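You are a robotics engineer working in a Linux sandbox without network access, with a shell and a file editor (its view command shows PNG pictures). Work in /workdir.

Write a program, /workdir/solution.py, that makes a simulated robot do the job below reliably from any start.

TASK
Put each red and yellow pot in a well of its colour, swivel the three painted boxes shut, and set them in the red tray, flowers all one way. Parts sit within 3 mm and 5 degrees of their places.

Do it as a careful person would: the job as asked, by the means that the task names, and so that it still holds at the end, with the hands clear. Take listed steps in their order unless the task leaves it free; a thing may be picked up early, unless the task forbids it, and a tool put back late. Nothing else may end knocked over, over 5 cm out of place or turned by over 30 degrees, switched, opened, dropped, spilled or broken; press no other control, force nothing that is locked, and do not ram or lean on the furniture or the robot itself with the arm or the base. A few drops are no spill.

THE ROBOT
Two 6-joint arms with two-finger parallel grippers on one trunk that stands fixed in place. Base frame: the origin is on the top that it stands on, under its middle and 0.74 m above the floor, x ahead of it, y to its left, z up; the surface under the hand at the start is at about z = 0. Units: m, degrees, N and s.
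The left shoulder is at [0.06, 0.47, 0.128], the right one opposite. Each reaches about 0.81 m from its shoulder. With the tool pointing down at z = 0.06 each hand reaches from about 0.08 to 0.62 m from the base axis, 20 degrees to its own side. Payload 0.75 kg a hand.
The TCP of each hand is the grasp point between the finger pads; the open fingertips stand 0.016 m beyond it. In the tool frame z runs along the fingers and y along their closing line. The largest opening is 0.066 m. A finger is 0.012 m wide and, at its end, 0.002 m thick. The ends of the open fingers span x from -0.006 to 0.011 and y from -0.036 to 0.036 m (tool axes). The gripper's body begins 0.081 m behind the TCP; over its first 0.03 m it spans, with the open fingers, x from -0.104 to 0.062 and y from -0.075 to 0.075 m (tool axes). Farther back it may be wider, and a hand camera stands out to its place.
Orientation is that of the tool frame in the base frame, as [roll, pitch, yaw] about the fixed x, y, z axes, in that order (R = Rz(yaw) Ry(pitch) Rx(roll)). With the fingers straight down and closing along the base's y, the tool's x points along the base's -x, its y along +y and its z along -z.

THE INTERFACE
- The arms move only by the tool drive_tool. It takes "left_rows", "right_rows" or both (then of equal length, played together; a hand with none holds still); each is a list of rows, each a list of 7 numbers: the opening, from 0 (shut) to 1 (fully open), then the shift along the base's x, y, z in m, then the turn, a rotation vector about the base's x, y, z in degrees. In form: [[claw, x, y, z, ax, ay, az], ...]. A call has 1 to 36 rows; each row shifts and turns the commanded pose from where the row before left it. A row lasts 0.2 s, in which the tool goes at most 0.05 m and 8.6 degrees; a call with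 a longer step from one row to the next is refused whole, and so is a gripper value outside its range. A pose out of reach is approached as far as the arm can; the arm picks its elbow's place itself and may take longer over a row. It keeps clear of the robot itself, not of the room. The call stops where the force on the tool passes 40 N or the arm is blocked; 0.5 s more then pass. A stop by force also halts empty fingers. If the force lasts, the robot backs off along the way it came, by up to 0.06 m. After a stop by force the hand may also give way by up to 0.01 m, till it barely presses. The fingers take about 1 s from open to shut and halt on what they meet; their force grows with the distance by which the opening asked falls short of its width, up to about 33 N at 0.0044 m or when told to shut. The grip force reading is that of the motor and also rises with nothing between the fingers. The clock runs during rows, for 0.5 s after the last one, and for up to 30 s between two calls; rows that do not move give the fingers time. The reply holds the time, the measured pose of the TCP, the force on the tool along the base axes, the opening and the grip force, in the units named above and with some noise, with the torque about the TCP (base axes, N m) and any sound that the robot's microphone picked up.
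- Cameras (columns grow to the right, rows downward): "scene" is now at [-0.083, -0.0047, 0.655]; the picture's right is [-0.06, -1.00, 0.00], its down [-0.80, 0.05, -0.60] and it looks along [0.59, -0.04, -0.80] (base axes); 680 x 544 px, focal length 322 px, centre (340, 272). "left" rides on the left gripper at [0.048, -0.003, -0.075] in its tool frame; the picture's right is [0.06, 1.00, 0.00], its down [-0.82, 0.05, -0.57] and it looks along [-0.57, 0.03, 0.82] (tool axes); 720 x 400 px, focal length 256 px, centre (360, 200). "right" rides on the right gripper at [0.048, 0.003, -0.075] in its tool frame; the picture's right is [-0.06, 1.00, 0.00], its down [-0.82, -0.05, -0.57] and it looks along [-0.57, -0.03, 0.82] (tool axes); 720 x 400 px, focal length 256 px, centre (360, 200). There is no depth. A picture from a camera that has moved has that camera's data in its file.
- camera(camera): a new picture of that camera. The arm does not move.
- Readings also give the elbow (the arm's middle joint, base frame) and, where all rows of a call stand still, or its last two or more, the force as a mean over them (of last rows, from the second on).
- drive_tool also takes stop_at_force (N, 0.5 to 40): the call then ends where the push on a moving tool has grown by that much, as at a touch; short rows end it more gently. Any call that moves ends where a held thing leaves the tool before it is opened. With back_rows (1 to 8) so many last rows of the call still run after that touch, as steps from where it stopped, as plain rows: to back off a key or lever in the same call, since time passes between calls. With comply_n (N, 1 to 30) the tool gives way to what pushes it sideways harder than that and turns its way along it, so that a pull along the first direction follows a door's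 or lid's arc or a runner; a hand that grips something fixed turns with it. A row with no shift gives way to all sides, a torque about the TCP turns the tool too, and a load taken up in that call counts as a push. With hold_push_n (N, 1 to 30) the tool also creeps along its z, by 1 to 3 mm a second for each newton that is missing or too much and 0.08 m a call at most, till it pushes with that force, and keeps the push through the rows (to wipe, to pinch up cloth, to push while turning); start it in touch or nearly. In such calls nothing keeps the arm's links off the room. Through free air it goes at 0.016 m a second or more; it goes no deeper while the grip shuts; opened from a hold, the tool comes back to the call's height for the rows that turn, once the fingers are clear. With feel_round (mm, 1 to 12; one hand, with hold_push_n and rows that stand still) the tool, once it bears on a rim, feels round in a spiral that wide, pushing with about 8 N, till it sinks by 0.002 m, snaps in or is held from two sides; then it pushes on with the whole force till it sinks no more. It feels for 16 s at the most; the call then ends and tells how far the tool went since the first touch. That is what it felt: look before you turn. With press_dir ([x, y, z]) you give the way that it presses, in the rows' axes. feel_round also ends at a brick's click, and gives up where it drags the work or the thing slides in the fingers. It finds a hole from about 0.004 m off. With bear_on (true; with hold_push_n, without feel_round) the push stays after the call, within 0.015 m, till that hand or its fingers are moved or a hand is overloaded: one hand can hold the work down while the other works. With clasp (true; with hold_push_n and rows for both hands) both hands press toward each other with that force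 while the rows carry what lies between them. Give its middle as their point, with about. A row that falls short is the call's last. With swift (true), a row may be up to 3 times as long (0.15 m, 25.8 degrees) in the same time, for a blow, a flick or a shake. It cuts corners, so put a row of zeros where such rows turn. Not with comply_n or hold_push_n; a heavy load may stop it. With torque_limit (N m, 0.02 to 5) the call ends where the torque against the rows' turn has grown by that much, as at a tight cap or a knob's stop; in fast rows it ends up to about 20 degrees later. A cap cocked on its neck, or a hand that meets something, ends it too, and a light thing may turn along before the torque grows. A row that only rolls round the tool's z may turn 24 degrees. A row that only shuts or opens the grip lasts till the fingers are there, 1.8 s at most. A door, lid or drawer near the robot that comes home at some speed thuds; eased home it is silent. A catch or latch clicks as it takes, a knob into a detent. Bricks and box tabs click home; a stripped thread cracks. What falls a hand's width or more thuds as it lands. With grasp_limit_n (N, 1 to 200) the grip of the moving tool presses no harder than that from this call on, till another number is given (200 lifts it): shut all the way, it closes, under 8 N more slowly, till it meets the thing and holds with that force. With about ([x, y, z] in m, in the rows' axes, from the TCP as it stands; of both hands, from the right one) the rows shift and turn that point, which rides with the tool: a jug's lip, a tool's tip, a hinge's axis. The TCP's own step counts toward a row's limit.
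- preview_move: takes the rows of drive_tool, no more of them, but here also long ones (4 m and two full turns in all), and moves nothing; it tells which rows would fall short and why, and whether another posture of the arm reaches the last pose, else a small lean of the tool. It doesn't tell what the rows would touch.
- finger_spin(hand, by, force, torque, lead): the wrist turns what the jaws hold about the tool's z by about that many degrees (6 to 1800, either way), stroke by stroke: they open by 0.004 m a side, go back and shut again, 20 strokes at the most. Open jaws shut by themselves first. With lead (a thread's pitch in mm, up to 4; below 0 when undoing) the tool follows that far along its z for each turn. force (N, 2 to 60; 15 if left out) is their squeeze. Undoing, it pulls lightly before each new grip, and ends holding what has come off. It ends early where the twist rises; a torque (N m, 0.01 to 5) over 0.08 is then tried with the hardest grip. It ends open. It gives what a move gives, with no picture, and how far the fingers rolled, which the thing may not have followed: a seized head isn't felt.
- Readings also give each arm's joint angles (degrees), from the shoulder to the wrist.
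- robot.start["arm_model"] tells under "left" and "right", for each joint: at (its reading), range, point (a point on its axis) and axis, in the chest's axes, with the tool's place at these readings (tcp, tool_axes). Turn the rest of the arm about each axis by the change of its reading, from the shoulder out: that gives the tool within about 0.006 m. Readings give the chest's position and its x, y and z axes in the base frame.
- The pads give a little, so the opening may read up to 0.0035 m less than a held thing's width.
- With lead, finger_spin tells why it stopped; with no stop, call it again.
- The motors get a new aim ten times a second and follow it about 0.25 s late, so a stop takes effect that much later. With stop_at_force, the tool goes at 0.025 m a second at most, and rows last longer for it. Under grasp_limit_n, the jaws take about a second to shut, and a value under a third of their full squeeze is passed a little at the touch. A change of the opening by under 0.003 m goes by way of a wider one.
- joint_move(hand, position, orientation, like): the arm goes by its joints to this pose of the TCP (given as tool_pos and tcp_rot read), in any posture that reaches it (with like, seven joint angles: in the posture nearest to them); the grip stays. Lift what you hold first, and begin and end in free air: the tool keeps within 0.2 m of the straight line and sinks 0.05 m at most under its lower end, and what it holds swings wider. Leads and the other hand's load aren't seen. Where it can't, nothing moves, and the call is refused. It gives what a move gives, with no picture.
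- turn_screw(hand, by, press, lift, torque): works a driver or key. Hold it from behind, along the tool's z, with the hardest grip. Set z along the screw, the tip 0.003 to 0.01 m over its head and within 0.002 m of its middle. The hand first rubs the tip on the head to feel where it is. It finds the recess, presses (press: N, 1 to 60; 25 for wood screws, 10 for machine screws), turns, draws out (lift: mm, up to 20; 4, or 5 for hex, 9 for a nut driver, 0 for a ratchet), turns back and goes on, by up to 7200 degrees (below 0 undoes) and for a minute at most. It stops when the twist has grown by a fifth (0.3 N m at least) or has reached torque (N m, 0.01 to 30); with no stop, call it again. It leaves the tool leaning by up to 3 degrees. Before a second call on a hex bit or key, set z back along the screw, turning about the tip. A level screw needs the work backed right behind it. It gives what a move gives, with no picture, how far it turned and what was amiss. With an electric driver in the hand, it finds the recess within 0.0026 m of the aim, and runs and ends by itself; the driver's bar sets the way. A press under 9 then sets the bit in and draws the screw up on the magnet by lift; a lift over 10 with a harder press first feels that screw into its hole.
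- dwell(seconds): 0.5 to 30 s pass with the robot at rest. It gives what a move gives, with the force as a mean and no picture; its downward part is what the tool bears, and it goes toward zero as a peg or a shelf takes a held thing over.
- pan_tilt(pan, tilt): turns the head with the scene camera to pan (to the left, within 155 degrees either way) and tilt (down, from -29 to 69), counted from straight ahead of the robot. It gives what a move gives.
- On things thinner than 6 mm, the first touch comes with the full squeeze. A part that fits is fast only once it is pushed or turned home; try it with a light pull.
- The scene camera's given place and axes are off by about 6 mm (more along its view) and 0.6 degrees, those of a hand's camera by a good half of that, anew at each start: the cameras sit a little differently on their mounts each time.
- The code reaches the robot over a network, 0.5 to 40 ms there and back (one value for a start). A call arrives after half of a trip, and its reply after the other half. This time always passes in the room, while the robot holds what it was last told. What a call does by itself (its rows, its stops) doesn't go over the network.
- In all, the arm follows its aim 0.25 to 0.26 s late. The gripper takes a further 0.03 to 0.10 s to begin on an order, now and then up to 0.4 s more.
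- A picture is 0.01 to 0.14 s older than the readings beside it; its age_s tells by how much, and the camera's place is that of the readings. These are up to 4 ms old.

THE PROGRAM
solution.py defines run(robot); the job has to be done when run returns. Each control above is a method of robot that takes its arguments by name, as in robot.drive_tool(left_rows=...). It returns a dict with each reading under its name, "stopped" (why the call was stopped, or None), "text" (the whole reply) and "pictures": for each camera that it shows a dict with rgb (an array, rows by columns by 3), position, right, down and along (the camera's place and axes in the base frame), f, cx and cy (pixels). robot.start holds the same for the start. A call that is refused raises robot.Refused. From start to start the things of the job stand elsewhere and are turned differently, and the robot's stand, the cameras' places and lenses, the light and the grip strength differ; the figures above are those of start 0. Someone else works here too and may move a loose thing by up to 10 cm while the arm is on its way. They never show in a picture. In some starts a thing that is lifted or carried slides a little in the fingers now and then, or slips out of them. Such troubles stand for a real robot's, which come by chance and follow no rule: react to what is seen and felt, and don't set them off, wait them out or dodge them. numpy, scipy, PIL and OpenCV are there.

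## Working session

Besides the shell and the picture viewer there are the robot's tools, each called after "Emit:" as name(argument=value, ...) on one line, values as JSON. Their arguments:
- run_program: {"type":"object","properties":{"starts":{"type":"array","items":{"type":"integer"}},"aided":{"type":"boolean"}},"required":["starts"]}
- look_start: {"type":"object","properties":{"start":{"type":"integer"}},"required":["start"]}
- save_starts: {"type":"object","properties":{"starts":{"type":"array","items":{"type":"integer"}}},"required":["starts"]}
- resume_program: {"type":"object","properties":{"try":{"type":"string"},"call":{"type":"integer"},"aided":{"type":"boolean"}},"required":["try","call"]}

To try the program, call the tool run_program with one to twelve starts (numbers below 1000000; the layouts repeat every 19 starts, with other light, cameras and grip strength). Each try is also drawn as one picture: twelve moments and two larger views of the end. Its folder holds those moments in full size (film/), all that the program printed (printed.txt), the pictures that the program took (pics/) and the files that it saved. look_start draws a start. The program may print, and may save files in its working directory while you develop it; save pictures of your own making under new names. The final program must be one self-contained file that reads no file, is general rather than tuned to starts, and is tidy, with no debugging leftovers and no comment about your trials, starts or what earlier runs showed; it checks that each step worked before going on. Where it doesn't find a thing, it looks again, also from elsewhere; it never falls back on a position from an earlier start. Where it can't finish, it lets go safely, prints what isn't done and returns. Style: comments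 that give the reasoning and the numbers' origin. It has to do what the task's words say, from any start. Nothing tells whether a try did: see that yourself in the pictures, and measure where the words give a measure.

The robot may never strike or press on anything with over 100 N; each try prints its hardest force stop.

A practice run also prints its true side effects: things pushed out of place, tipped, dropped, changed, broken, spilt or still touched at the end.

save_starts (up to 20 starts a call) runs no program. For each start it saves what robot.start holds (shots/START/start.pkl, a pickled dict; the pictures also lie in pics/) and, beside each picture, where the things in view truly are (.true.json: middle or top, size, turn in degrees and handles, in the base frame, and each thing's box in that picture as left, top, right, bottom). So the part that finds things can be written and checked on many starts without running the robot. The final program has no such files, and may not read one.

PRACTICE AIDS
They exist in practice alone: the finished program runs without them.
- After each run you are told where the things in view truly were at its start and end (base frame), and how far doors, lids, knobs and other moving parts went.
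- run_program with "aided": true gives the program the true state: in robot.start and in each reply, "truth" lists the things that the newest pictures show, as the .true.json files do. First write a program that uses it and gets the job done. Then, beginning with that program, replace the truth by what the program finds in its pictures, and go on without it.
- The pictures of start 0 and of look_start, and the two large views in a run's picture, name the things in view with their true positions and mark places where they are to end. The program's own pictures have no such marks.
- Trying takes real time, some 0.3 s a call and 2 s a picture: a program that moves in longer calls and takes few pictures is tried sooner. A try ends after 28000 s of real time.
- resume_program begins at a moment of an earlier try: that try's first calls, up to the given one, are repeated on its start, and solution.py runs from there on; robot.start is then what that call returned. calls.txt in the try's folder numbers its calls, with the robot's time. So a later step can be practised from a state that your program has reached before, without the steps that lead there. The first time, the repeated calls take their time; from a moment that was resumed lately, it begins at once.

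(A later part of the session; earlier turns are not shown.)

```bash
        self.robot, self.table = robot, Table()
        self.arms = [Arm(robot, "left"), Arm(robot, "right")]
        self.planner = Planner(self.table, self.arms)
        self.origin = None      # where the thing in hand was taken from

    def travel(self, arm, goal):
        """Up, round and down to a pose, no higher than is needed for 12 mm of room."""
        start, points, blocks = arm.pose(), arm.points(), self.table.blocks()
        lowest = CARRY - (points @ start[1].T)[:, 2].min()
        best = None
        for height, bow in itertools.product(np.arange(lowest, 0.27, 0.015), (0.0, 0.06, 0.12)):
            a, b = (raised(pose, max(height - pose[0][2], 0.0)) for pose in (start, goal))
            way = [a] + arm.line(a, b, 0.02, bow)
            tips, turns = np.array([p for p, _ in way]), np.array([R for _, R in way])
            if arm.stretch(tips, turns).max() > STRETCH - 0.003 or (bow and arm.polar(tips)[1].min() < 0.16):
                continue
            room = self.table.room(tips[:, None] + points @ turns.transpose(0, 2, 1), blocks).min()
            merit = min(room, 0.0105) - 0.03 * height - 0.01 * bow
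            if best is None or merit > best[0]:
                best = merit, room, a, b, bow
            if room > 0.0105:
                break
        if best is None or best[1] < -0.002:
            raise Trouble("there is no free way for the %s hand" % arm.side)
        _, room, a, b, bow = best
        log("travel", arm.side, goal[0] * 1000, "yaw %.0f z %.3f bow %.2f room %.3f" % (np.degrees(heading(goal[1])), max(a[0][2], b[0][2]), bow, room))  # DEV
        pace = 0.03 if arm.load else 0.045
        poses = (arm.line(start, a, 0.015) if a[0][2] > start[0][2] + 0.001 else []) + arm.line(a, b, pace, bow)
        arm.drive(poses + (arm.line(b, goal, 0.02) if b[0][2] > goal[0][2] + 0.001 else []))

    def park(self, arm):
        """Above the arm's own base, where it hides nothing from the scene camera."""
        if not arm.parked:
            arm.claw = FULL_OPENING
            goal = np.r_[arm.chain.shoulder[:2] + [0.2, 0.0], 0.25], attitude(0.0)
            try:
                self.travel(arm, goal)
            except Trouble:
                tip, R = arm.pose()
                arm.drive(arm.line((tip, R), (arm.chain.shoulder * 0.15 + tip * 0.85 + 0.1 * UP, R), 0.015))
                arm.go(goal, 0.03)
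            arm.parked = True

    def sight(self, arm, thing, known, view=None, wide=False, level=True):
        """The thing as the hand's camera shows it. known is the table's record of it, by which its neighbours are
        blanked out. A first look searches 28 mm round, which covers the errors of both cameras."""
        view = view or arm.see()
        for radius, turning in ((0.028, 0.2), (0.007, 0.06)) if wide else ((0.006, 0.05),):
            thing = polish(view, thing, radius, 0.0 if thing.round else turning)[0]
        labels = view.label.copy()
        for box in self.table.boxes:
            if box is not known:
                (box.moved(box.at + (thing.at - known.at) * [1, 1, 0]) if thing.round else box.following(known, thing)).hide_in(view, 5)
        seen = arm.measure(view, thing.facing(view), level and not thing.on_tray)
        view.label = labels
        if seen is None:
            raise Trouble("the %s is not where it was" % thing.name)
        return seen

    def first_sight(self, arm, known, view=None):
        """The plan's room holds only if the thing still stands about where the survey put it."""
        seen = self.sight(arm, known, known, view, wide=True)
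        log("offset", (seen.at - known.at) * 1000, np.degrees(wrap(seen.yaw - known.yaw)))  # DEV
        if not known.round and abs(np.sin(seen.yaw - known.yaw)) > 0.2:
            raise Trouble("the %s has been turned" % known.name)
        return seen

    def take(self, move):
        arm, known, grip = move.arm, move.thing, move.grip
        arm.claw = grip.opening
        self.travel(arm, raised(grip.pose(known), HOVER))
        seen = self.first_sight(arm, known)
        if not known.round:
            self.note_lid(known, seen)
        for rise in ((POT_H if known.round else LID_TOP) + 0.009 - grip.point[2] + 0.0035, 0.0):
            arm.go(raised(grip.pose(seen), rise), 0.015)
            seen = self.sight(arm, seen, known)
            arm.trim(raised(grip.pose(seen), rise), 0.0015 if rise else 0.002)
        tip, R = arm.pose()
        miss = R.T @ (grip.pose(seen)[0] - tip)
        if np.abs(miss).max() > 0.0045:
            raise Trouble("the %s hand did not get round the %s" % (arm.side, known.name))
        arm.jaws(0.0)
        # The jaws centre the thing, and square a box to themselves.
        turned, at = R.T @ seen.turn, R.T @ (seen.at - tip)
        if not known.round:
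            square = np.cross(turned[:, 1] * np.sign(turned[1, 1]), [0.0, 1.0, 0.0])
            turned = turn(square) @ turned
            at = R.T @ (seen.at + seen.turn @ grip.point - tip) - turned @ grip.point
        at[1] = -(turned @ grip.point)[1]
        arm.load, arm.hold = known.moved(seen.at, seen.yaw, seen.lid), (turned, at)
        arm.load.pocket, arm.load.on_tray, self.origin = None, False, seen
        log("gripped", known.name, arm.opening, miss * 1000, at * 1000)  # DEV
        if not arm.holding():
            arm.load = None
            raise Trouble("the %s hand has no proper hold of the %s" % (arm.side, known.name))
        (self.table.pots if known.round else self.table.boxes).remove(known)
        if known.round:
            self.table.spotted = [pot for pot in self.table.spotted if pot.apart(known) > 0.025]
        else:
            self.table.unseen.append(known)
            known.seated = False

    def note_lid(self, known, seen):
        """A plan made for a shut box is void if the close look shows its lid ajar or its flower at the other end."""
        if known.shut and seen.lid > 1.5 * SHUT:
            known.shut = False
            raise Trouble("a lid has come ajar")
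        if np.cos(seen.yaw - known.yaw) < 0:
            raise Trouble("a box stands the other way round")

    @staticmethod
    def pose_for(arm, target):
        """The hand's pose that brings its load to stand like the target. A pot needs only to be about upright."""
        R = rz(target.yaw) @ arm.hold[0].T
        if target.round:
            lean = np.arctan2(R[:2, 2] @ rz(heading(R))[:2, 0], -R[2, 2])
            R = attitude(heading(R), lean)
            return target.at + POT_H / 2 * UP - R @ (arm.hold[1] + arm.hold[0][:, 2] * POT_H / 2), R
        return target.at - R @ arm.hold[1], R

    def let_go(self, arm):
        """Open just wide enough, and rise clear of the thing."""
        load, arm.load = arm.load, None
        arm.jaws(load.width + 0.007)
        arm.go(raised(arm.pose(), 0.03), 0.01, free=False)

    def lower(self, arm, target, press=0.001):
        """Straight down with the wrist as it is; returns how far above the target the load has stopped."""
        tip = self.pose_for(arm, target)[0]
        arm.go((tip - press * UP, arm.pose()[1]), 0.006, free=False)
        log("lowered", (arm.pose()[0] - tip) * 1000)  # DEV
        return arm.pose()[0][2] - tip[2]

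    def set_down(self, arm, target):
        self.travel(arm, raised(self.pose_for(arm, target), CARRY))
        view = arm.see()
        middle = target.skin().mean(0)
        around = view.labels(view.project(target.world((middle + 1.15 * (target.skin() - middle)) * [1, 1, 0])))
        if among(around, (WOOD, WHITE, RED, YELLOW)).mean() > 0.3:
            raise Trouble("the place for the %s is no longer free" % target.name)
        arm.go(raised(self.pose_for(arm, target), 0.008), 0.015)
        if self.lower(arm, target) > 0.006:
            raise Trouble("the %s came down on something" % target.name)
        self.record(arm, target)
        self.let_go(arm)

    def record(self, arm, place):
        """Enter the load in the table where it is about to be left, so that the hand keeps clear of it."""
        left = arm.load.moved(place.at, place.yaw)
        if left.round:
            self.table.pots.append(left)
        else:
            self.table.unseen = [box for box in self.table.unseen if box.filled is not left.filled]
            self.table.boxes.append(left)
        return left

    def approach(self, move, rises, tolerance):
        """Bring the load over its place in the anchor, looking at each height; returns both as last seen."""
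        arm, known = move.arm, move.anchor
        self.travel(arm, raised(self.pose_for(arm, move.target), rises[0]))
        anchor = self.first_sight(arm, known)
        for rise in rises[1:]:
            arm.go(raised(self.pose_for(arm, move.target.following(known, anchor)), rise), 0.012)
            anchor = self.sight(arm, anchor, known)
        target = move.target.following(known, anchor)
        arm.trim(raised(self.pose_for(arm, target), rises[-1]), tolerance)
        return anchor, target

    def carry_aside(self, move):
        self.take(move)
        self.set_down(move.arm, move.target)

    def fill(self, move):
        """Put a pot in its well, which leaves it 2.3 mm all round."""
        arm, colour = move.arm, move.thing.colour
        self.take(move)
        box, target = self.approach(move, (0.04, 0.012), 0.001)
        if self.lower(arm, target) > 0.006:
            raise Trouble("the %s did not enter its well" % target.name)
        self.let_go(arm)
        arm.claw = FULL_OPENING
        arm.go(raised(arm.pose(), 0.01))
        view = arm.see()
        box = self.sight(arm, box, move.anchor, view)
        move.anchor.filled[colour] = self.holds_pot(arm, view, box, colour)
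        if not move.anchor.filled[colour]:
            raise Trouble("the %s is not seen to stand in its well" % target.name)

    @staticmethod
    def holds_pot(arm, view, box, colour):
        """Whether a pot's mouth shows in the well, level and at the height of a pot on the well's floor."""
        place = box.well(colour, WELL_FLOOR)
        pot = arm.measure(view, Pot(place, colour, in_well=True), level=False)
        if pot: log("in well", (pot.at + pot.turn[:, 2] * POT_H - place - POT_H * UP) * 1000, np.degrees(np.arccos(pot.turn[2, 2])))  # DEV
        return pot is not None and pot.turn[2, 2] > 0.97 and np.abs(pot.at + (pot.turn[:, 2] - UP) * POT_H - place).max() < 0.004

    def shut(self, known, arm, yaw, lean):
        """Push the lid round with the closed fingers, look, and push again until it is shut."""
        def look_from_above():
            arm.claw = FULL_OPENING
            R = attitude(yaw, lean)
            self.travel(arm, (known.at + 0.085 * UP - 0.008 * rz(yaw)[:, 0], R))
            return arm.see()

        view = look_from_above()
        seen = self.first_sight(arm, known, view)
        offset = (seen.at - known.at) * [1, 1, 0]
        for _ in range(5):
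            known.at[:2], known.yaw, known.lid = (seen.at - offset)[:2], seen.yaw, seen.lid
            if seen.lid < SHUT:
                known.shut = True
                return
            choice = self.planner.push(arm, known)
            if choice is None:
                raise Trouble("the lid has no room to turn")
            yaw, lean = choice[2:]
            path = push_path(seen, yaw, lean)
            arm.claw = 0.0
            self.travel(arm, raised(path[0], 0.03))
            seen = self.sight(arm, seen, known)
            path = push_path(seen, yaw, lean)
            arm.go(path[0], 0.012)
            if np.linalg.norm(arm.pose()[0] - path[0][0]) > 0.007:
                raise Trouble("the fingers did not get down beside the lid")
            arm.trim(path[0], 0.004)
            back = path[-1][0] + 0.008 * rz(seen.yaw)[:, 1], path[-1][1]
            arm.drive(path[1:] + [path[-1]] * 2 + arm.line(path[-1], back, 0.008) + arm.line(back, raised(back, 0.03), 0.015), free=False)
            known.lid = 0.0
            view = look_from_above()
            # Box and lid have both turned by unknown amounts.
            guesses = [polish(view, seen.moved(seen.at, seen.yaw - 0.2, lid), 0.032, 0.36) for lid in np.radians([0, 10, 20, 35, 55, 80, 105, 130])]
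            guess = max(guesses, key=lambda pair: pair[1] + 0.1 * min(pair[0].lid, 1.2))[0]
            seen = self.sight(arm, polish(view, guess, 0.008, 0.08)[0], known, view)
        raise Trouble("the lid does not stay shut")

    def seat(self, move):
        """Set a box in its pocket, which leaves it 1.2 mm all round."""
        arm, depth = move.arm, TRAY_TOP - POCKET_FLOOR
        self.take(move)
        tray, target = self.approach(move, (CARRY, depth + 0.005), 0.0006)
        for attempt in range(5):
            if self.lower(arm, target, -depth + 0.006) < depth - 0.003 and self.lower(arm, target, 0.0015) < 0.003:
                break
            log("ON RIM", attempt)  # DEV
            arm.see()  # DEV
            arm.go(raised(self.pose_for(arm, target), depth + 0.014), 0.008, free=False)
            arm.go(raised(self.pose_for(arm, target), depth + 0.005), 0.006)
            tray = self.sight(arm, tray, move.anchor)
            target = move.target.following(move.anchor, tray)
            arm.trim(raised(self.pose_for(arm, target), depth + 0.005), 0.0006)
        else:
            raise Trouble("the box does not enter its pocket")
        box = self.record(arm, move.target)
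        self.table.relate(box)
        self.let_go(arm)
        arm.claw = FULL_OPENING
        tip, R = arm.pose()
        arm.go((tip + 0.02 * UP + 0.02 * rz(heading(R))[:, 0], R))
        self.check_seat(arm, box, tray)

    def check_seat(self, arm, known, tray):
        """Measure box and tray in one picture: the box's corners must lie on the pocket's floor, its lid be shut."""
        view = arm.see()
        tray = self.sight(arm, tray, self.table.tray, view)
        box = self.sight(arm, known.following(self.table.tray, tray), known, view)
        corners = (rectangle(BOX_HALF, 0.0) @ box.turn.T + box.at - tray.at) @ tray.turn
        log("seat check", corners[:, 2] * 1000, (corners.mean(0)[:2] - [0, POCKET_Y[known.pocket]]) * 1000, np.degrees([wrap(box.yaw - tray.yaw), box.lid]))  # DEV
        known.shut = box.lid < 1.5 * SHUT
        known.seated = known.shut and corners[:, 2].max() < POCKET_FLOOR + 0.005
        if not known.seated:
            raise Trouble("a box is not seen to lie shut and flat in its pocket")

    def put_back(self, arm):
        """After trouble: set the load down where it came from, or else on the nearest free place."""
        for attempt in range(4):
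            if not arm.load:
                return
            places = [] if self.origin.on_tray else [self.origin.moved(self.origin.at * [1, 1, 0])]
            places += [place for _, place in self.planner.free_places(arm.load, [arm], self.origin.at)]
            places = [place for place in places if arm.solve(raised(self.pose_for(arm, place), CARRY)) is not None]
            try:
                self.set_down(arm, places[min(3 * attempt, len(places) - 1)])
            except (Trouble, IndexError) as trouble:
                print("while setting down:", trouble)
        if arm.load:
            self.lower(arm, arm.load.moved(arm.pose()[0] * [1, 1, 0]))
            self.let_go(arm)
EOF
cat > job.py <<'EOF'
class Job(Hands):
    """Surveys the table, does the next step, and so on: pots first, then the lids, then the tray."""

    def __init__(self, robot):
        super().__init__(robot)
        self.calibrated = set()

    def survey(self):
        for arm in self.arms:
            self.park(arm)
        picture = self.robot.camera(camera="scene")["pictures"]["scene"]
        view = View(picture)
        self.table.survey(view)
        dev_survey(view, self.table, picture)  # DEV

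    def calibrate(self, arm):
        """Looks at the nearest box or the tray, with the wrist turned different ways, teach the arm's errors."""
        self.calibrated.add(arm)
        thing = min(self.table.boxes + [self.table.tray], key=lambda thing: abs(arm.polar(thing.at)[1] - 0.35))
        bearing, radius = arm.polar(thing.at)
        tip = thing.at + 0.075 * UP - max(radius - 0.53, 0.0) * rz(bearing)[:, 0]
        arm.claw = FULL_OPENING
        for twist in (-0.8, 0.8):
            pose = tip, attitude(bearing + twist)
            if self.planner.merits(arm, [pose], FULL_OPENING, self.table.blocks())[0] > 0:
                self.travel(arm, pose)
                self.first_sight(arm, thing)
        log("error", np.degrees(arm.error[:6]), arm.error[6:9] * 1000, np.degrees(arm.error[9:]))  # DEV

    def pot_step(self):
        table, planner = self.table, self.planner
        pots = [pot for pot in table.pots if table.wanted(pot.colour)]
        grips = {(arm, pot): planner.grips(arm, pot) for arm in self.arms for pot in pots}
        empty = {colour: [box for box in table.boxes if not box.filled[colour]] for colour in WELL_X}

        def fills(arm, pot, grips):
            return best_of(planner.into_well(arm, pot, grips, box) for box in empty[pot.colour])

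        # A box that leaves the fingers no room beside a pot is moved first, while it is still empty.
        for pot in pots:
            if max((merit for arm in self.arms for merit, _ in grips[arm, pot]), default=-1) < 0.1:
                box = min(table.boxes, key=lambda box: gap_to(box.blocks(), pot.at))
                move = gap_to(box.blocks(), pot.at) < 0.045 and planner.aside(box)
                if move:
                    return self.carry_aside, move
        moves = []
        for (arm, pot), options in grips.items():
            move = fills(arm, pot, options)
            if move:
                # A pot that only this arm reaches goes first; that spares handing it over later.
                move.merit += 0.5 * (not all(grips[other, pot] for other in self.arms))
                moves.append(move)
        if moves:
            return self.fill, best_of(moves)
        for pot in sorted(pots, key=lambda pot: abs(pot.at[1])):
            move = planner.aside(pot, lambda arm, place: fills(arm, pot, [(1.0, POT_GRIPS[0])] if place is None else planner.grips(arm, place)))
            if move:
                return self.carry_aside, move
        for box in (box for boxes in empty.values() for box in boxes):
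            move = pots and planner.aside(box)
            if move and move.target.apart(box) > 0.02:
                return self.carry_aside, move
        return None

    def lid_step(self):
        boxes = [box for box in self.table.boxes if not box.shut]
        pushes = [(push, box) for box in boxes for push in (self.planner.push(arm, box) for arm in self.arms) if push]
        if pushes:
            push, box = max(pushes, key=lambda pair: pair[0][0])
            return self.shut, box, *push[1:]
        for box in boxes:
            move = self.planner.aside(box, lambda arm, place: place is None or self.planner.push(arm, place))
            if move:
                return self.carry_aside, move
        return None

    def tray_step(self):
        planner = self.planner
        boxes = [box for box in self.table.boxes if not box.seated]
        boxes = [box for box in boxes if box.on_tray] or boxes          # one that lies on the tray is in the others' way
        move = best_of(planner.into_pocket(arm, box, planner.grips(arm, box)) for box in boxes for arm in self.arms)
        if move:
            return self.seat, move
        for box in boxes:
            move = planner.aside(box, lambda arm, place: place is None or planner.into_pocket(arm, place, planner.grips(arm, place)))
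            if move:
                return self.carry_aside, move
        return None

    def undone(self):
        table = self.table
        boxes = table.boxes + table.unseen
        counts = [(table.wanted(colour), COLOUR_NAME[colour] + " pot(s) not in a well") for colour in WELL_X]
        counts += [(3 - sum(box.shut for box in boxes), "lid(s) not shut"), (3 - sum(box.seated for box in table.boxes), "box(es) not in the tray")]
        return ["%d %s" % count for count in counts if count[0]]

    def next_step(self):
        table = self.table
        if len(table.boxes) < 3 or table.tray is None:
            return None
        for arm in self.arms:
            if arm not in self.calibrated:
                return self.calibrate, arm
        if any(table.wanted(colour) for colour in WELL_X):
            return self.pot_step()
        if not all(box.shut for box in table.boxes):
            return self.lid_step()
        return self.tray_step()

    def work(self):
        self.robot.pan_tilt(pan=0, tilt=55)
        for _ in range(60):
            self.survey()
            if not self.undone():
                return
            step = self.next_step()
            if step is None:
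                return
            dev_step(step)  # DEV
            try:
                step[0](*step[1:])
            except Trouble as trouble:
                print(trouble)
                log("TROUBLE", trouble)  # DEV
                for arm in self.arms:
                    self.put_back(arm)
        self.survey()


def run(robot):
    dev_start(robot)  # DEV
    job = Job(robot)
    job.work()
    print("Not done: " + "; ".join(job.undone()) if job.undone() else "Done.")
EOF
cat > debug.py <<'EOF'
import os
np.set_printoptions(precision=1, suppress=True, linewidth=200)
DEV = dict(n=0, t=0.0, f=None, im=None, cpu=time.process_time())
def log(*a):
    if DEV['f'] is None: DEV['f'] = open('log.txt', 'w')
    print('%5.0f' % DEV['t'], *a, file=DEV['f'], flush=True)
def dev_start(robot):
    os.makedirs('d', exist_ok=True)
    for name in ('drive_tool', 'dwell'):
        def wrapped(f=getattr(robot, name), **k):
            r = f(**k); DEV['t'] = r['t']; return r
        try: setattr(robot, name, wrapped)
        except Exception as e: print(e)
def dev_picture(arm, view, picture):
    DEV['n'] += 1; DEV['im'] = np.ascontiguousarray(picture['rgb'][..., ::-1]).copy(); DEV['name'] = 'd/%03d' % DEV['n']
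    cv2.imwrite(DEV['name'] + '.jpg', DEV['im'])
    pickle.dump(dict(png=cv2.imencode('.png', picture['rgb'])[1], pic={k: v for k, v in picture.items() if k != 'rgb'}, place=view.place, axes=view.axes, side=arm.side, q=arm.q, error=arm.error, doubt=arm.doubt, opening=arm.opening, mount=arm.mount, optics=arm.optics,
                     hold=arm.hold if arm.load else None, load=arm.load and (arm.load.name, arm.load.lid)), open(DEV['name'] + '.pkl', 'wb'))
def dev_fit(name, view, edges, pose, fit, x):
    log('  fit #%d' % DEV['n'], name, 'share %.2f n %d' % (fit.share, fit.found), x)
    R, t, lid = pose(fit.x)
    for kind, pts, w, ol in edges(view, R, t, lid):
        for u in view.pixel((swivel(pts, lid) if ol else pts) @ R.T + t):
            if np.abs(u).max() < 2000 and view.labels(u) != HIDDEN: cv2.circle(DEV['im'], tuple(int(v) for v in np.rint(u * 16)), 14, (255, 0, 255) if 'hold' in name else (255, 128, 0), -1, cv2.LINE_AA, 4)
    cv2.putText(DEV['im'], '#%d t%.0f' % (DEV['n'], DEV['t']), (125, 14), 0, 0.5, (255, 255, 255)); cv2.imwrite(DEV['name'] + '.jpg', DEV['im'])
def dev_survey(view, table, picture):
    DEV['n'] += 1; im = np.ascontiguousarray(picture['rgb'][..., ::-1]).copy()
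    for z, c in ((0, (255, 0, 255)),):
        u = np.rint(view.project(CELLS[table.clear[z] == 0])).astype(int); u = u[(u[:, 0] >= 0) & (u[:, 0] < im.shape[1]) & (u[:, 1] >= 0) & (u[:, 1] < im.shape[0])]; im[u[:, 1], u[:, 0], 1] = 0
    for t in table.things() + table.doubtful:
        for s in t.solids():
            p = view.project(t.world(s)); cv2.polylines(im, [np.rint(p[hull(p)]).astype('i4')], True, (0, 0, 0) if t in table.doubtful else (255, 255, 0), 1)
    cv2.putText(im, '#%d t%.0f' % (DEV['n'], DEV['t']), (125, 180), 0, 0.5, (255, 0, 0)); cv2.imwrite('d/%03d.jpg' % DEV['n'], im)
    pickle.dump(dict(png=cv2.imencode('.png', picture['rgb'])[1], pic={k: v for k, v in picture.items() if k != 'rgb'}, side='scene',
        boxes=[(b.at, b.yaw, b.lid, dict(b.filled), b.shut, b.seated) for b in table.boxes]), open('d/%03d.pkl' % DEV['n'], 'wb'))
    log('SURVEY #%d cpu %.0f' % (DEV['n'], time.process_time() - DEV['cpu']), ' '.join('%s(%.0f,%.0f%s|%.2f %.2f)' % (t.name[0], *t.at[:2] * 1000, '' if t.round else ',%.0f' % np.degrees(t.yaw) + (',l%.0f%s%s%s%s' % (np.degrees(t.lid), 'R' * t.filled[RED], 'Y' * t.filled[YELLOW], 'S' * t.shut, 'T' * t.seated) if t.name == 'box' else ''), getattr(t, 'rating', 0), getattr(t, 'share', 0)) for t in table.things()))
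def describe(step):
    m = step[1]
    if isinstance(m, Move): return '%s %s %s (%.0f,%.0f)->(%.0f,%.0f) merit %.2f grip x%.0f z%.0f yaw %.0f lean %.0f open %.0f' % (step[0].__name__, m.arm.side, m.thing.name, *m.thing.at[:2] * 1000, *m.target.at[:2] * 1000, m.merit, m.grip.point[0] * 1000, m.grip.point[2] * 1000, np.degrees(m.grip.yaw), np.degrees(m.grip.lean), m.grip.opening * 1000)
    return step[0].__name__ + ' ' + ' '.join(getattr(a, 'side', None) or (str(a.at[:2] * 1000) if hasattr(a, 'at') else str(np.round(a, 2)) if isinstance(a, (float, np.ndarray)) else '') for a in step[1:])
def dev_step(step): log('STEP', describe(step))
EOF
cat > build.sh <<'EOF'
#!/bin/bash
cd /workdir/dev
P="kin lab shapes view hand things survey arm table plan work job"
if [ "$1" = final ]; then ( cat top.py; for p in $P; do echo; echo; cat $p.py; done ) | grep -v '# DEV$' > ../solution.py
else ( cat head.py debug.py; for p in $P; do echo; echo; cat $p.py; done ) > ../solution.py; fi
python3 -m py_compile ../solution.py; wc -l ../solution.py
EOF
chmod +x build.sh; ./build.sh
cat > t_plan.py <<'EOF'
# plans whole jobs offline on the surveyed start pictures (or the truth), assuming that every step works
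import sys,json,os; os.chdir('/tmp'); exec(open('/workdir/solution.py').read())
class Rb: pass
def truth(s):
    T=json.load(open(f'/workdir/shots/{s}/pics/000_scene.true.json')); return T if isinstance(T,list) else T.get('things',T)
def setup(s):
    rb=Rb(); rb.start=pickle.load(open(f'/workdir/shots/{s}/start.pkl','rb')); job=Job(rb); job.calibrated=set(job.arms); tb=job.table
    v=View(rb.start['pictures']['scene']); v.label[v.label==DARK]=TABLE; tb.survey(v)
    T=truth(s)
    for h in('left','right'):
        X=json.load(open(f'/workdir/shots/{s}/pics/000_{h}.true.json')); X=X if isinstance(X,list) else X.get('things',X)
        T+=[x for x in X if all(x['centre']!=t['centre'] for t in T)]
    tb.boxes=[Box(np.r_[t['centre'][:2],0],np.radians(t['yaw']),LID_OPEN) for t in T if 'pine' in t['name']]
    tb.pots=[Pot(np.r_[t['centre'][:2],0],RED if 'red' in t['name'] else YELLOW) for t in T if t['name'].endswith(' pot')]
    t=[t for t in T if 'tray' in t['name']][0]; tb.tray=Tray(np.r_[t['centre'][:2],0],np.radians(t['yaw']+90))
    return job
def simulate(job,verbose):
    tb=job.table; out=[]; worst=9
    for n in range(40):
        if not job.undone(): break
        step=job.next_step()
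        if step is None: out.append('STUCK'); break
        if verbose: print(describe(step))
        name=step[0].__name__; m=step[1]
        if name=='shut': m.lid=0.; m.shut=True; m.yaw-=0.15; out.append('s'); continue
        worst=min(worst,m.merit)
        L=tb.pots if m.thing.round else tb.boxes; L.remove(m.thing)
        if name=='fill': m.anchor.filled[m.thing.colour]=True; out.append('f'+'!'*(m.grip.lean!=0))
        else:
            new=m.thing.moved(m.target.at,0. if m.thing.round else m.target.yaw); L.append(new)
            if name=='seat': tb.relate(new); new.seated=True; out.append('T'+'!'*(m.grip.lean!=0))
            else: out.append(('p' if new.round else 'B')+'!'*(m.grip.lean!=0))
    return ''.join(out),worst
if __name__=='__main__':
  for s in map(int,sys.argv[1:]):
    job=setup(s); n=len(job.table.pots); t0=time.time(); print(s,n,*simulate(job,len(sys.argv)<3),'%.0fs'%(time.time()-t0),flush=True)
EOF
python3 t_plan.py 0
```

```text
1751 ../solution.py
fill right red pot (342,-298)->(421,-332) merit 2.46 grip x0 z8 yaw 30 lean 0 open 48Traceback (most recent call last):
  File "/workdir/dev/t_plan.py", line 36, in <module>
    job=setup(s); n=len(job.table.pots); t0=time.time(); print(s,n,*simulate(job,len(sys.argv)<3),'%.0fs'%(time.time()-t0),flush=True)
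                                                                    ~~~~~~~~^^^^^^^^^^^^^^^^^^^^^
  File "/workdir/dev/t_plan.py", line 28, in simulate
    if name=='fill': m.anchor.filled[m.thing.colour]=True; out.append('f'+'!'*(m.grip.lean!=0))
                                                                          ~~~^^~~~~~~~~~~~~~~~
TypeError: can't multiply sequence by non-int of type 'numpy.bool'
```

```bash
cd /workdir/dev; wc -l *.py; cat build.sh; cat t_plan.py; cat debug.py; cat head.py
```

```text
   245 arm.py
    17 col.py
    41 debug.py
    46 exp_base.py
    25 fric.py
    66 hand.py
    15 head.py
   134 job.py
    43 kin.py
    24 lab.py
    10 labshow.py
    10 lib.py
   201 plan.py
    58 shapes.py
   117 survey.py
    26 t_cal.py
     5 t_cal0.py
    50 t_dims.py
    67 t_fit.py
    10 t_lab.py
    13 t_mount.py
    36 t_plan.py
    21 t_pot.py
    30 t_sur.py
    31 t_sys.py
     5 t_sys2.py
    12 t_x.py
   106 table.py
   117 things.py
    46 tips.py
   265 view.py
   295 work.py
  2187 total
#!/bin/bash
cd /workdir/dev
P="kin lab shapes view hand things survey arm table plan work job"
if [ "$1" = final ]; then ( cat top.py; for p in $P; do echo; echo; cat $p.py; done ) | grep -v '# DEV$' > ../solution.py
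else ( cat head.py debug.py; for p in $P; do echo; echo; cat $p.py; done ) > ../solution.py; fi
python3 -m py_compile ../solution.py; wc -l ../solution.py
# plans whole jobs offline on the surveyed start pictures (or the truth), assuming that every step works
import sys,json,os; os.chdir('/tmp'); exec(open('/workdir/solution.py').read())
class Rb: pass
def truth(s):
    T=json.load(open(f'/workdir/shots/{s}/pics/000_scene.true.json')); return T if isinstance(T,list) else T.get('things',T)
def setup(s):
    rb=Rb(); rb.start=pickle.load(open(f'/workdir/shots/{s}/start.pkl','rb')); job=Job(rb); job.calibrated=set(job.arms); tb=job.table
    v=View(rb.start['pictures']['scene']); v.label[v.label==DARK]=TABLE; tb.survey(v)
    T=truth(s)
    for h in('left','right'):
        X=json.load(open(f'/workdir/shots/{s}/pics/000_{h}.true.json')); X=X if isinstance(X,list) else X.get('things',X)
        T+=[x for x in X if all(x['centre']!=t['centre'] for t in T)]
    tb.boxes=[Box(np.r_[t['centre'][:2],0],np.radians(t['yaw']),LID_OPEN) for t in T if 'pine' in t['name']]
    tb.pots=[Pot(np.r_[t['centre'][:2],0],RED if 'red' in t['name'] else YELLOW) for t in T if t['name'].endswith(' pot')]
    t=[t for t in T if 'tray' in t['name']][0]; tb.tray=Tray(np.r_[t['centre'][:2],0],np.radians(t['yaw']+90))
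    return job
def simulate(job,verbose):
    tb=job.table; out=[]; worst=9
    for n in range(40):
        if not job.undone(): break
        step=job.next_step()
        if step is None: out.append('STUCK'); break
        if verbose: print(describe(step))
        name=step[0].__name__; m=step[1]
        if name=='shut': m.lid=0.; m.shut=True; m.yaw-=0.15; out.append('s'); continue
        worst=min(worst,m.merit)
        L=tb.pots if m.thing.round else tb.boxes; L.remove(m.thing)
        if name=='fill': m.anchor.filled[m.thing.colour]=True; out.append('f'+'!'*(m.grip.lean!=0))
        else:
            new=m.thing.moved(m.target.at,0. if m.thing.round else m.target.yaw); L.append(new)
            if name=='seat': tb.relate(new); new.seated=True; out.append('T'+'!'*(m.grip.lean!=0))
            else: out.append(('p' if new.round else 'B')+'!'*(m.grip.lean!=0))
    return ''.join(out),worst
if __name__=='__main__':
  for s in map(int,sys.argv[1:]):
    job=setup(s); n=len(job.table.pots); t0=time.time(); print(s,n,*simulate(job,len(sys.argv)<3),'%.0fs'%(time.time()-t0),flush=True)
import os
np.set_printoptions(precision=1, suppress=True, linewidth=200)
DEV = dict(n=0, t=0.0, f=None, im=None, cpu=time.process_time())
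def log(*a):
    if DEV['f'] is None: DEV['f'] = open('log.txt', 'w')
    print('%5.0f' % DEV['t'], *a, file=DEV['f'], flush=True)
def dev_start(robot):
    os.makedirs('d', exist_ok=True)
    for name in ('drive_tool', 'dwell'):
        def wrapped(f=getattr(robot, name), **k):
            r = f(**k); DEV['t'] = r['t']; return r
        try: setattr(robot, name, wrapped)
        except Exception as e: print(e)
def dev_picture(arm, view, picture):
    DEV['n'] += 1; DEV['im'] = np.ascontiguousarray(picture['rgb'][..., ::-1]).copy(); DEV['name'] = 'd/%03d' % DEV['n']
    cv2.imwrite(DEV['name'] + '.jpg', DEV['im'])
    pickle.dump(dict(png=cv2.imencode('.png', picture['rgb'])[1], pic={k: v for k, v in picture.items() if k != 'rgb'}, place=view.place, axes=view.axes, side=arm.side, q=arm.q, error=arm.error, doubt=arm.doubt, opening=arm.opening, mount=arm.mount, optics=arm.optics,
                     hold=arm.hold if arm.load else None, load=arm.load and (arm.load.name, arm.load.lid)), open(DEV['name'] + '.pkl', 'wb'))
def dev_fit(name, view, edges, pose, fit, x):
    log('  fit #%d' % DEV['n'], name, 'share %.2f n %d' % (fit.share, fit.found), x)
    R, t, lid = pose(fit.x)
    for kind, pts, w, ol in edges(view, R, t, lid):
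        for u in view.pixel((swivel(pts, lid) if ol else pts) @ R.T + t):
            if np.abs(u).max() < 2000 and view.labels(u) != HIDDEN: cv2.circle(DEV['im'], tuple(int(v) for v in np.rint(u * 16)), 14, (255, 0, 255) if 'hold' in name else (255, 128, 0), -1, cv2.LINE_AA, 4)
    cv2.putText(DEV['im'], '#%d t%.0f' % (DEV['n'], DEV['t']), (125, 14), 0, 0.5, (255, 255, 255)); cv2.imwrite(DEV['name'] + '.jpg', DEV['im'])
def dev_survey(view, table, picture):
    DEV['n'] += 1; im = np.ascontiguousarray(picture['rgb'][..., ::-1]).copy()
    for z, c in ((0, (255, 0, 255)),):
        u = np.rint(view.project(CELLS[table.clear[z] == 0])).astype(int); u = u[(u[:, 0] >= 0) & (u[:, 0] < im.shape[1]) & (u[:, 1] >= 0) & (u[:, 1] < im.shape[0])]; im[u[:, 1], u[:, 0], 1] = 0
    for t in table.things() + table.doubtful:
        for s in t.solids():
            p = view.project(t.world(s)); cv2.polylines(im, [np.rint(p[hull(p)]).astype('i4')], True, (0, 0, 0) if t in table.doubtful else (255, 255, 0), 1)
    cv2.putText(im, '#%d t%.0f' % (DEV['n'], DEV['t']), (125, 180), 0, 0.5, (255, 0, 0)); cv2.imwrite('d/%03d.jpg' % DEV['n'], im)
    pickle.dump(dict(png=cv2.imencode('.png', picture['rgb'])[1], pic={k: v for k, v in picture.items() if k != 'rgb'}, side='scene',
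        boxes=[(b.at, b.yaw, b.lid, dict(b.filled), b.shut, b.seated) for b in table.boxes]), open('d/%03d.pkl' % DEV['n'], 'wb'))
    log('SURVEY #%d cpu %.0f' % (DEV['n'], time.process_time() - DEV['cpu']), ' '.join('%s(%.0f,%.0f%s|%.2f %.2f)' % (t.name[0], *t.at[:2] * 1000, '' if t.round else ',%.0f' % np.degrees(t.yaw) + (',l%.0f%s%s%s%s' % (np.degrees(t.lid), 'R' * t.filled[RED], 'Y' * t.filled[YELLOW], 'S' * t.shut, 'T' * t.seated) if t.name == 'box' else ''), getattr(t, 'rating', 0), getattr(t, 'share', 0)) for t in table.things()))
def describe(step):
    m = step[1]
    if isinstance(m, Move): return '%s %s %s (%.0f,%.0f)->(%.0f,%.0f) merit %.2f grip x%.0f z%.0f yaw %.0f lean %.0f open %.0f' % (step[0].__name__, m.arm.side, m.thing.name, *m.thing.at[:2] * 1000, *m.target.at[:2] * 1000, m.merit, m.grip.point[0] * 1000, m.grip.point[2] * 1000, np.degrees(m.grip.yaw), np.degrees(m.grip.lean), m.grip.opening * 1000)
    return step[0].__name__ + ' ' + ' '.join(getattr(a, 'side', None) or (str(a.at[:2] * 1000) if hasattr(a, 'at') else str(np.round(a, 2)) if isinstance(a, (float, np.ndarray)) else '') for a in step[1:])
def dev_step(step): log('STEP', describe(step))
import numpy as np, cv2, pickle, time, copy
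from scipy.spatial.transform import Rotation
from scipy.ndimage import map_coordinates
from scipy.optimize import least_squares
from scipy.linalg import block_diag
import itertools, functools
def unit(v):
    v = np.asarray(v, float)
    return v / np.linalg.norm(v)
def rotvec(R): return Rotation.from_matrix(R).as_rotvec()
def turn(w): return Rotation.from_rotvec(w).as_matrix()
def rz(a):
    c, s = np.cos(a), np.sin(a)
    return np.array([[c, -s, 0.0], [s, c, 0.0], [0.0, 0.0, 1.0]])
def wrap(a): return (a + np.pi) % (2 * np.pi) - np.pi
```

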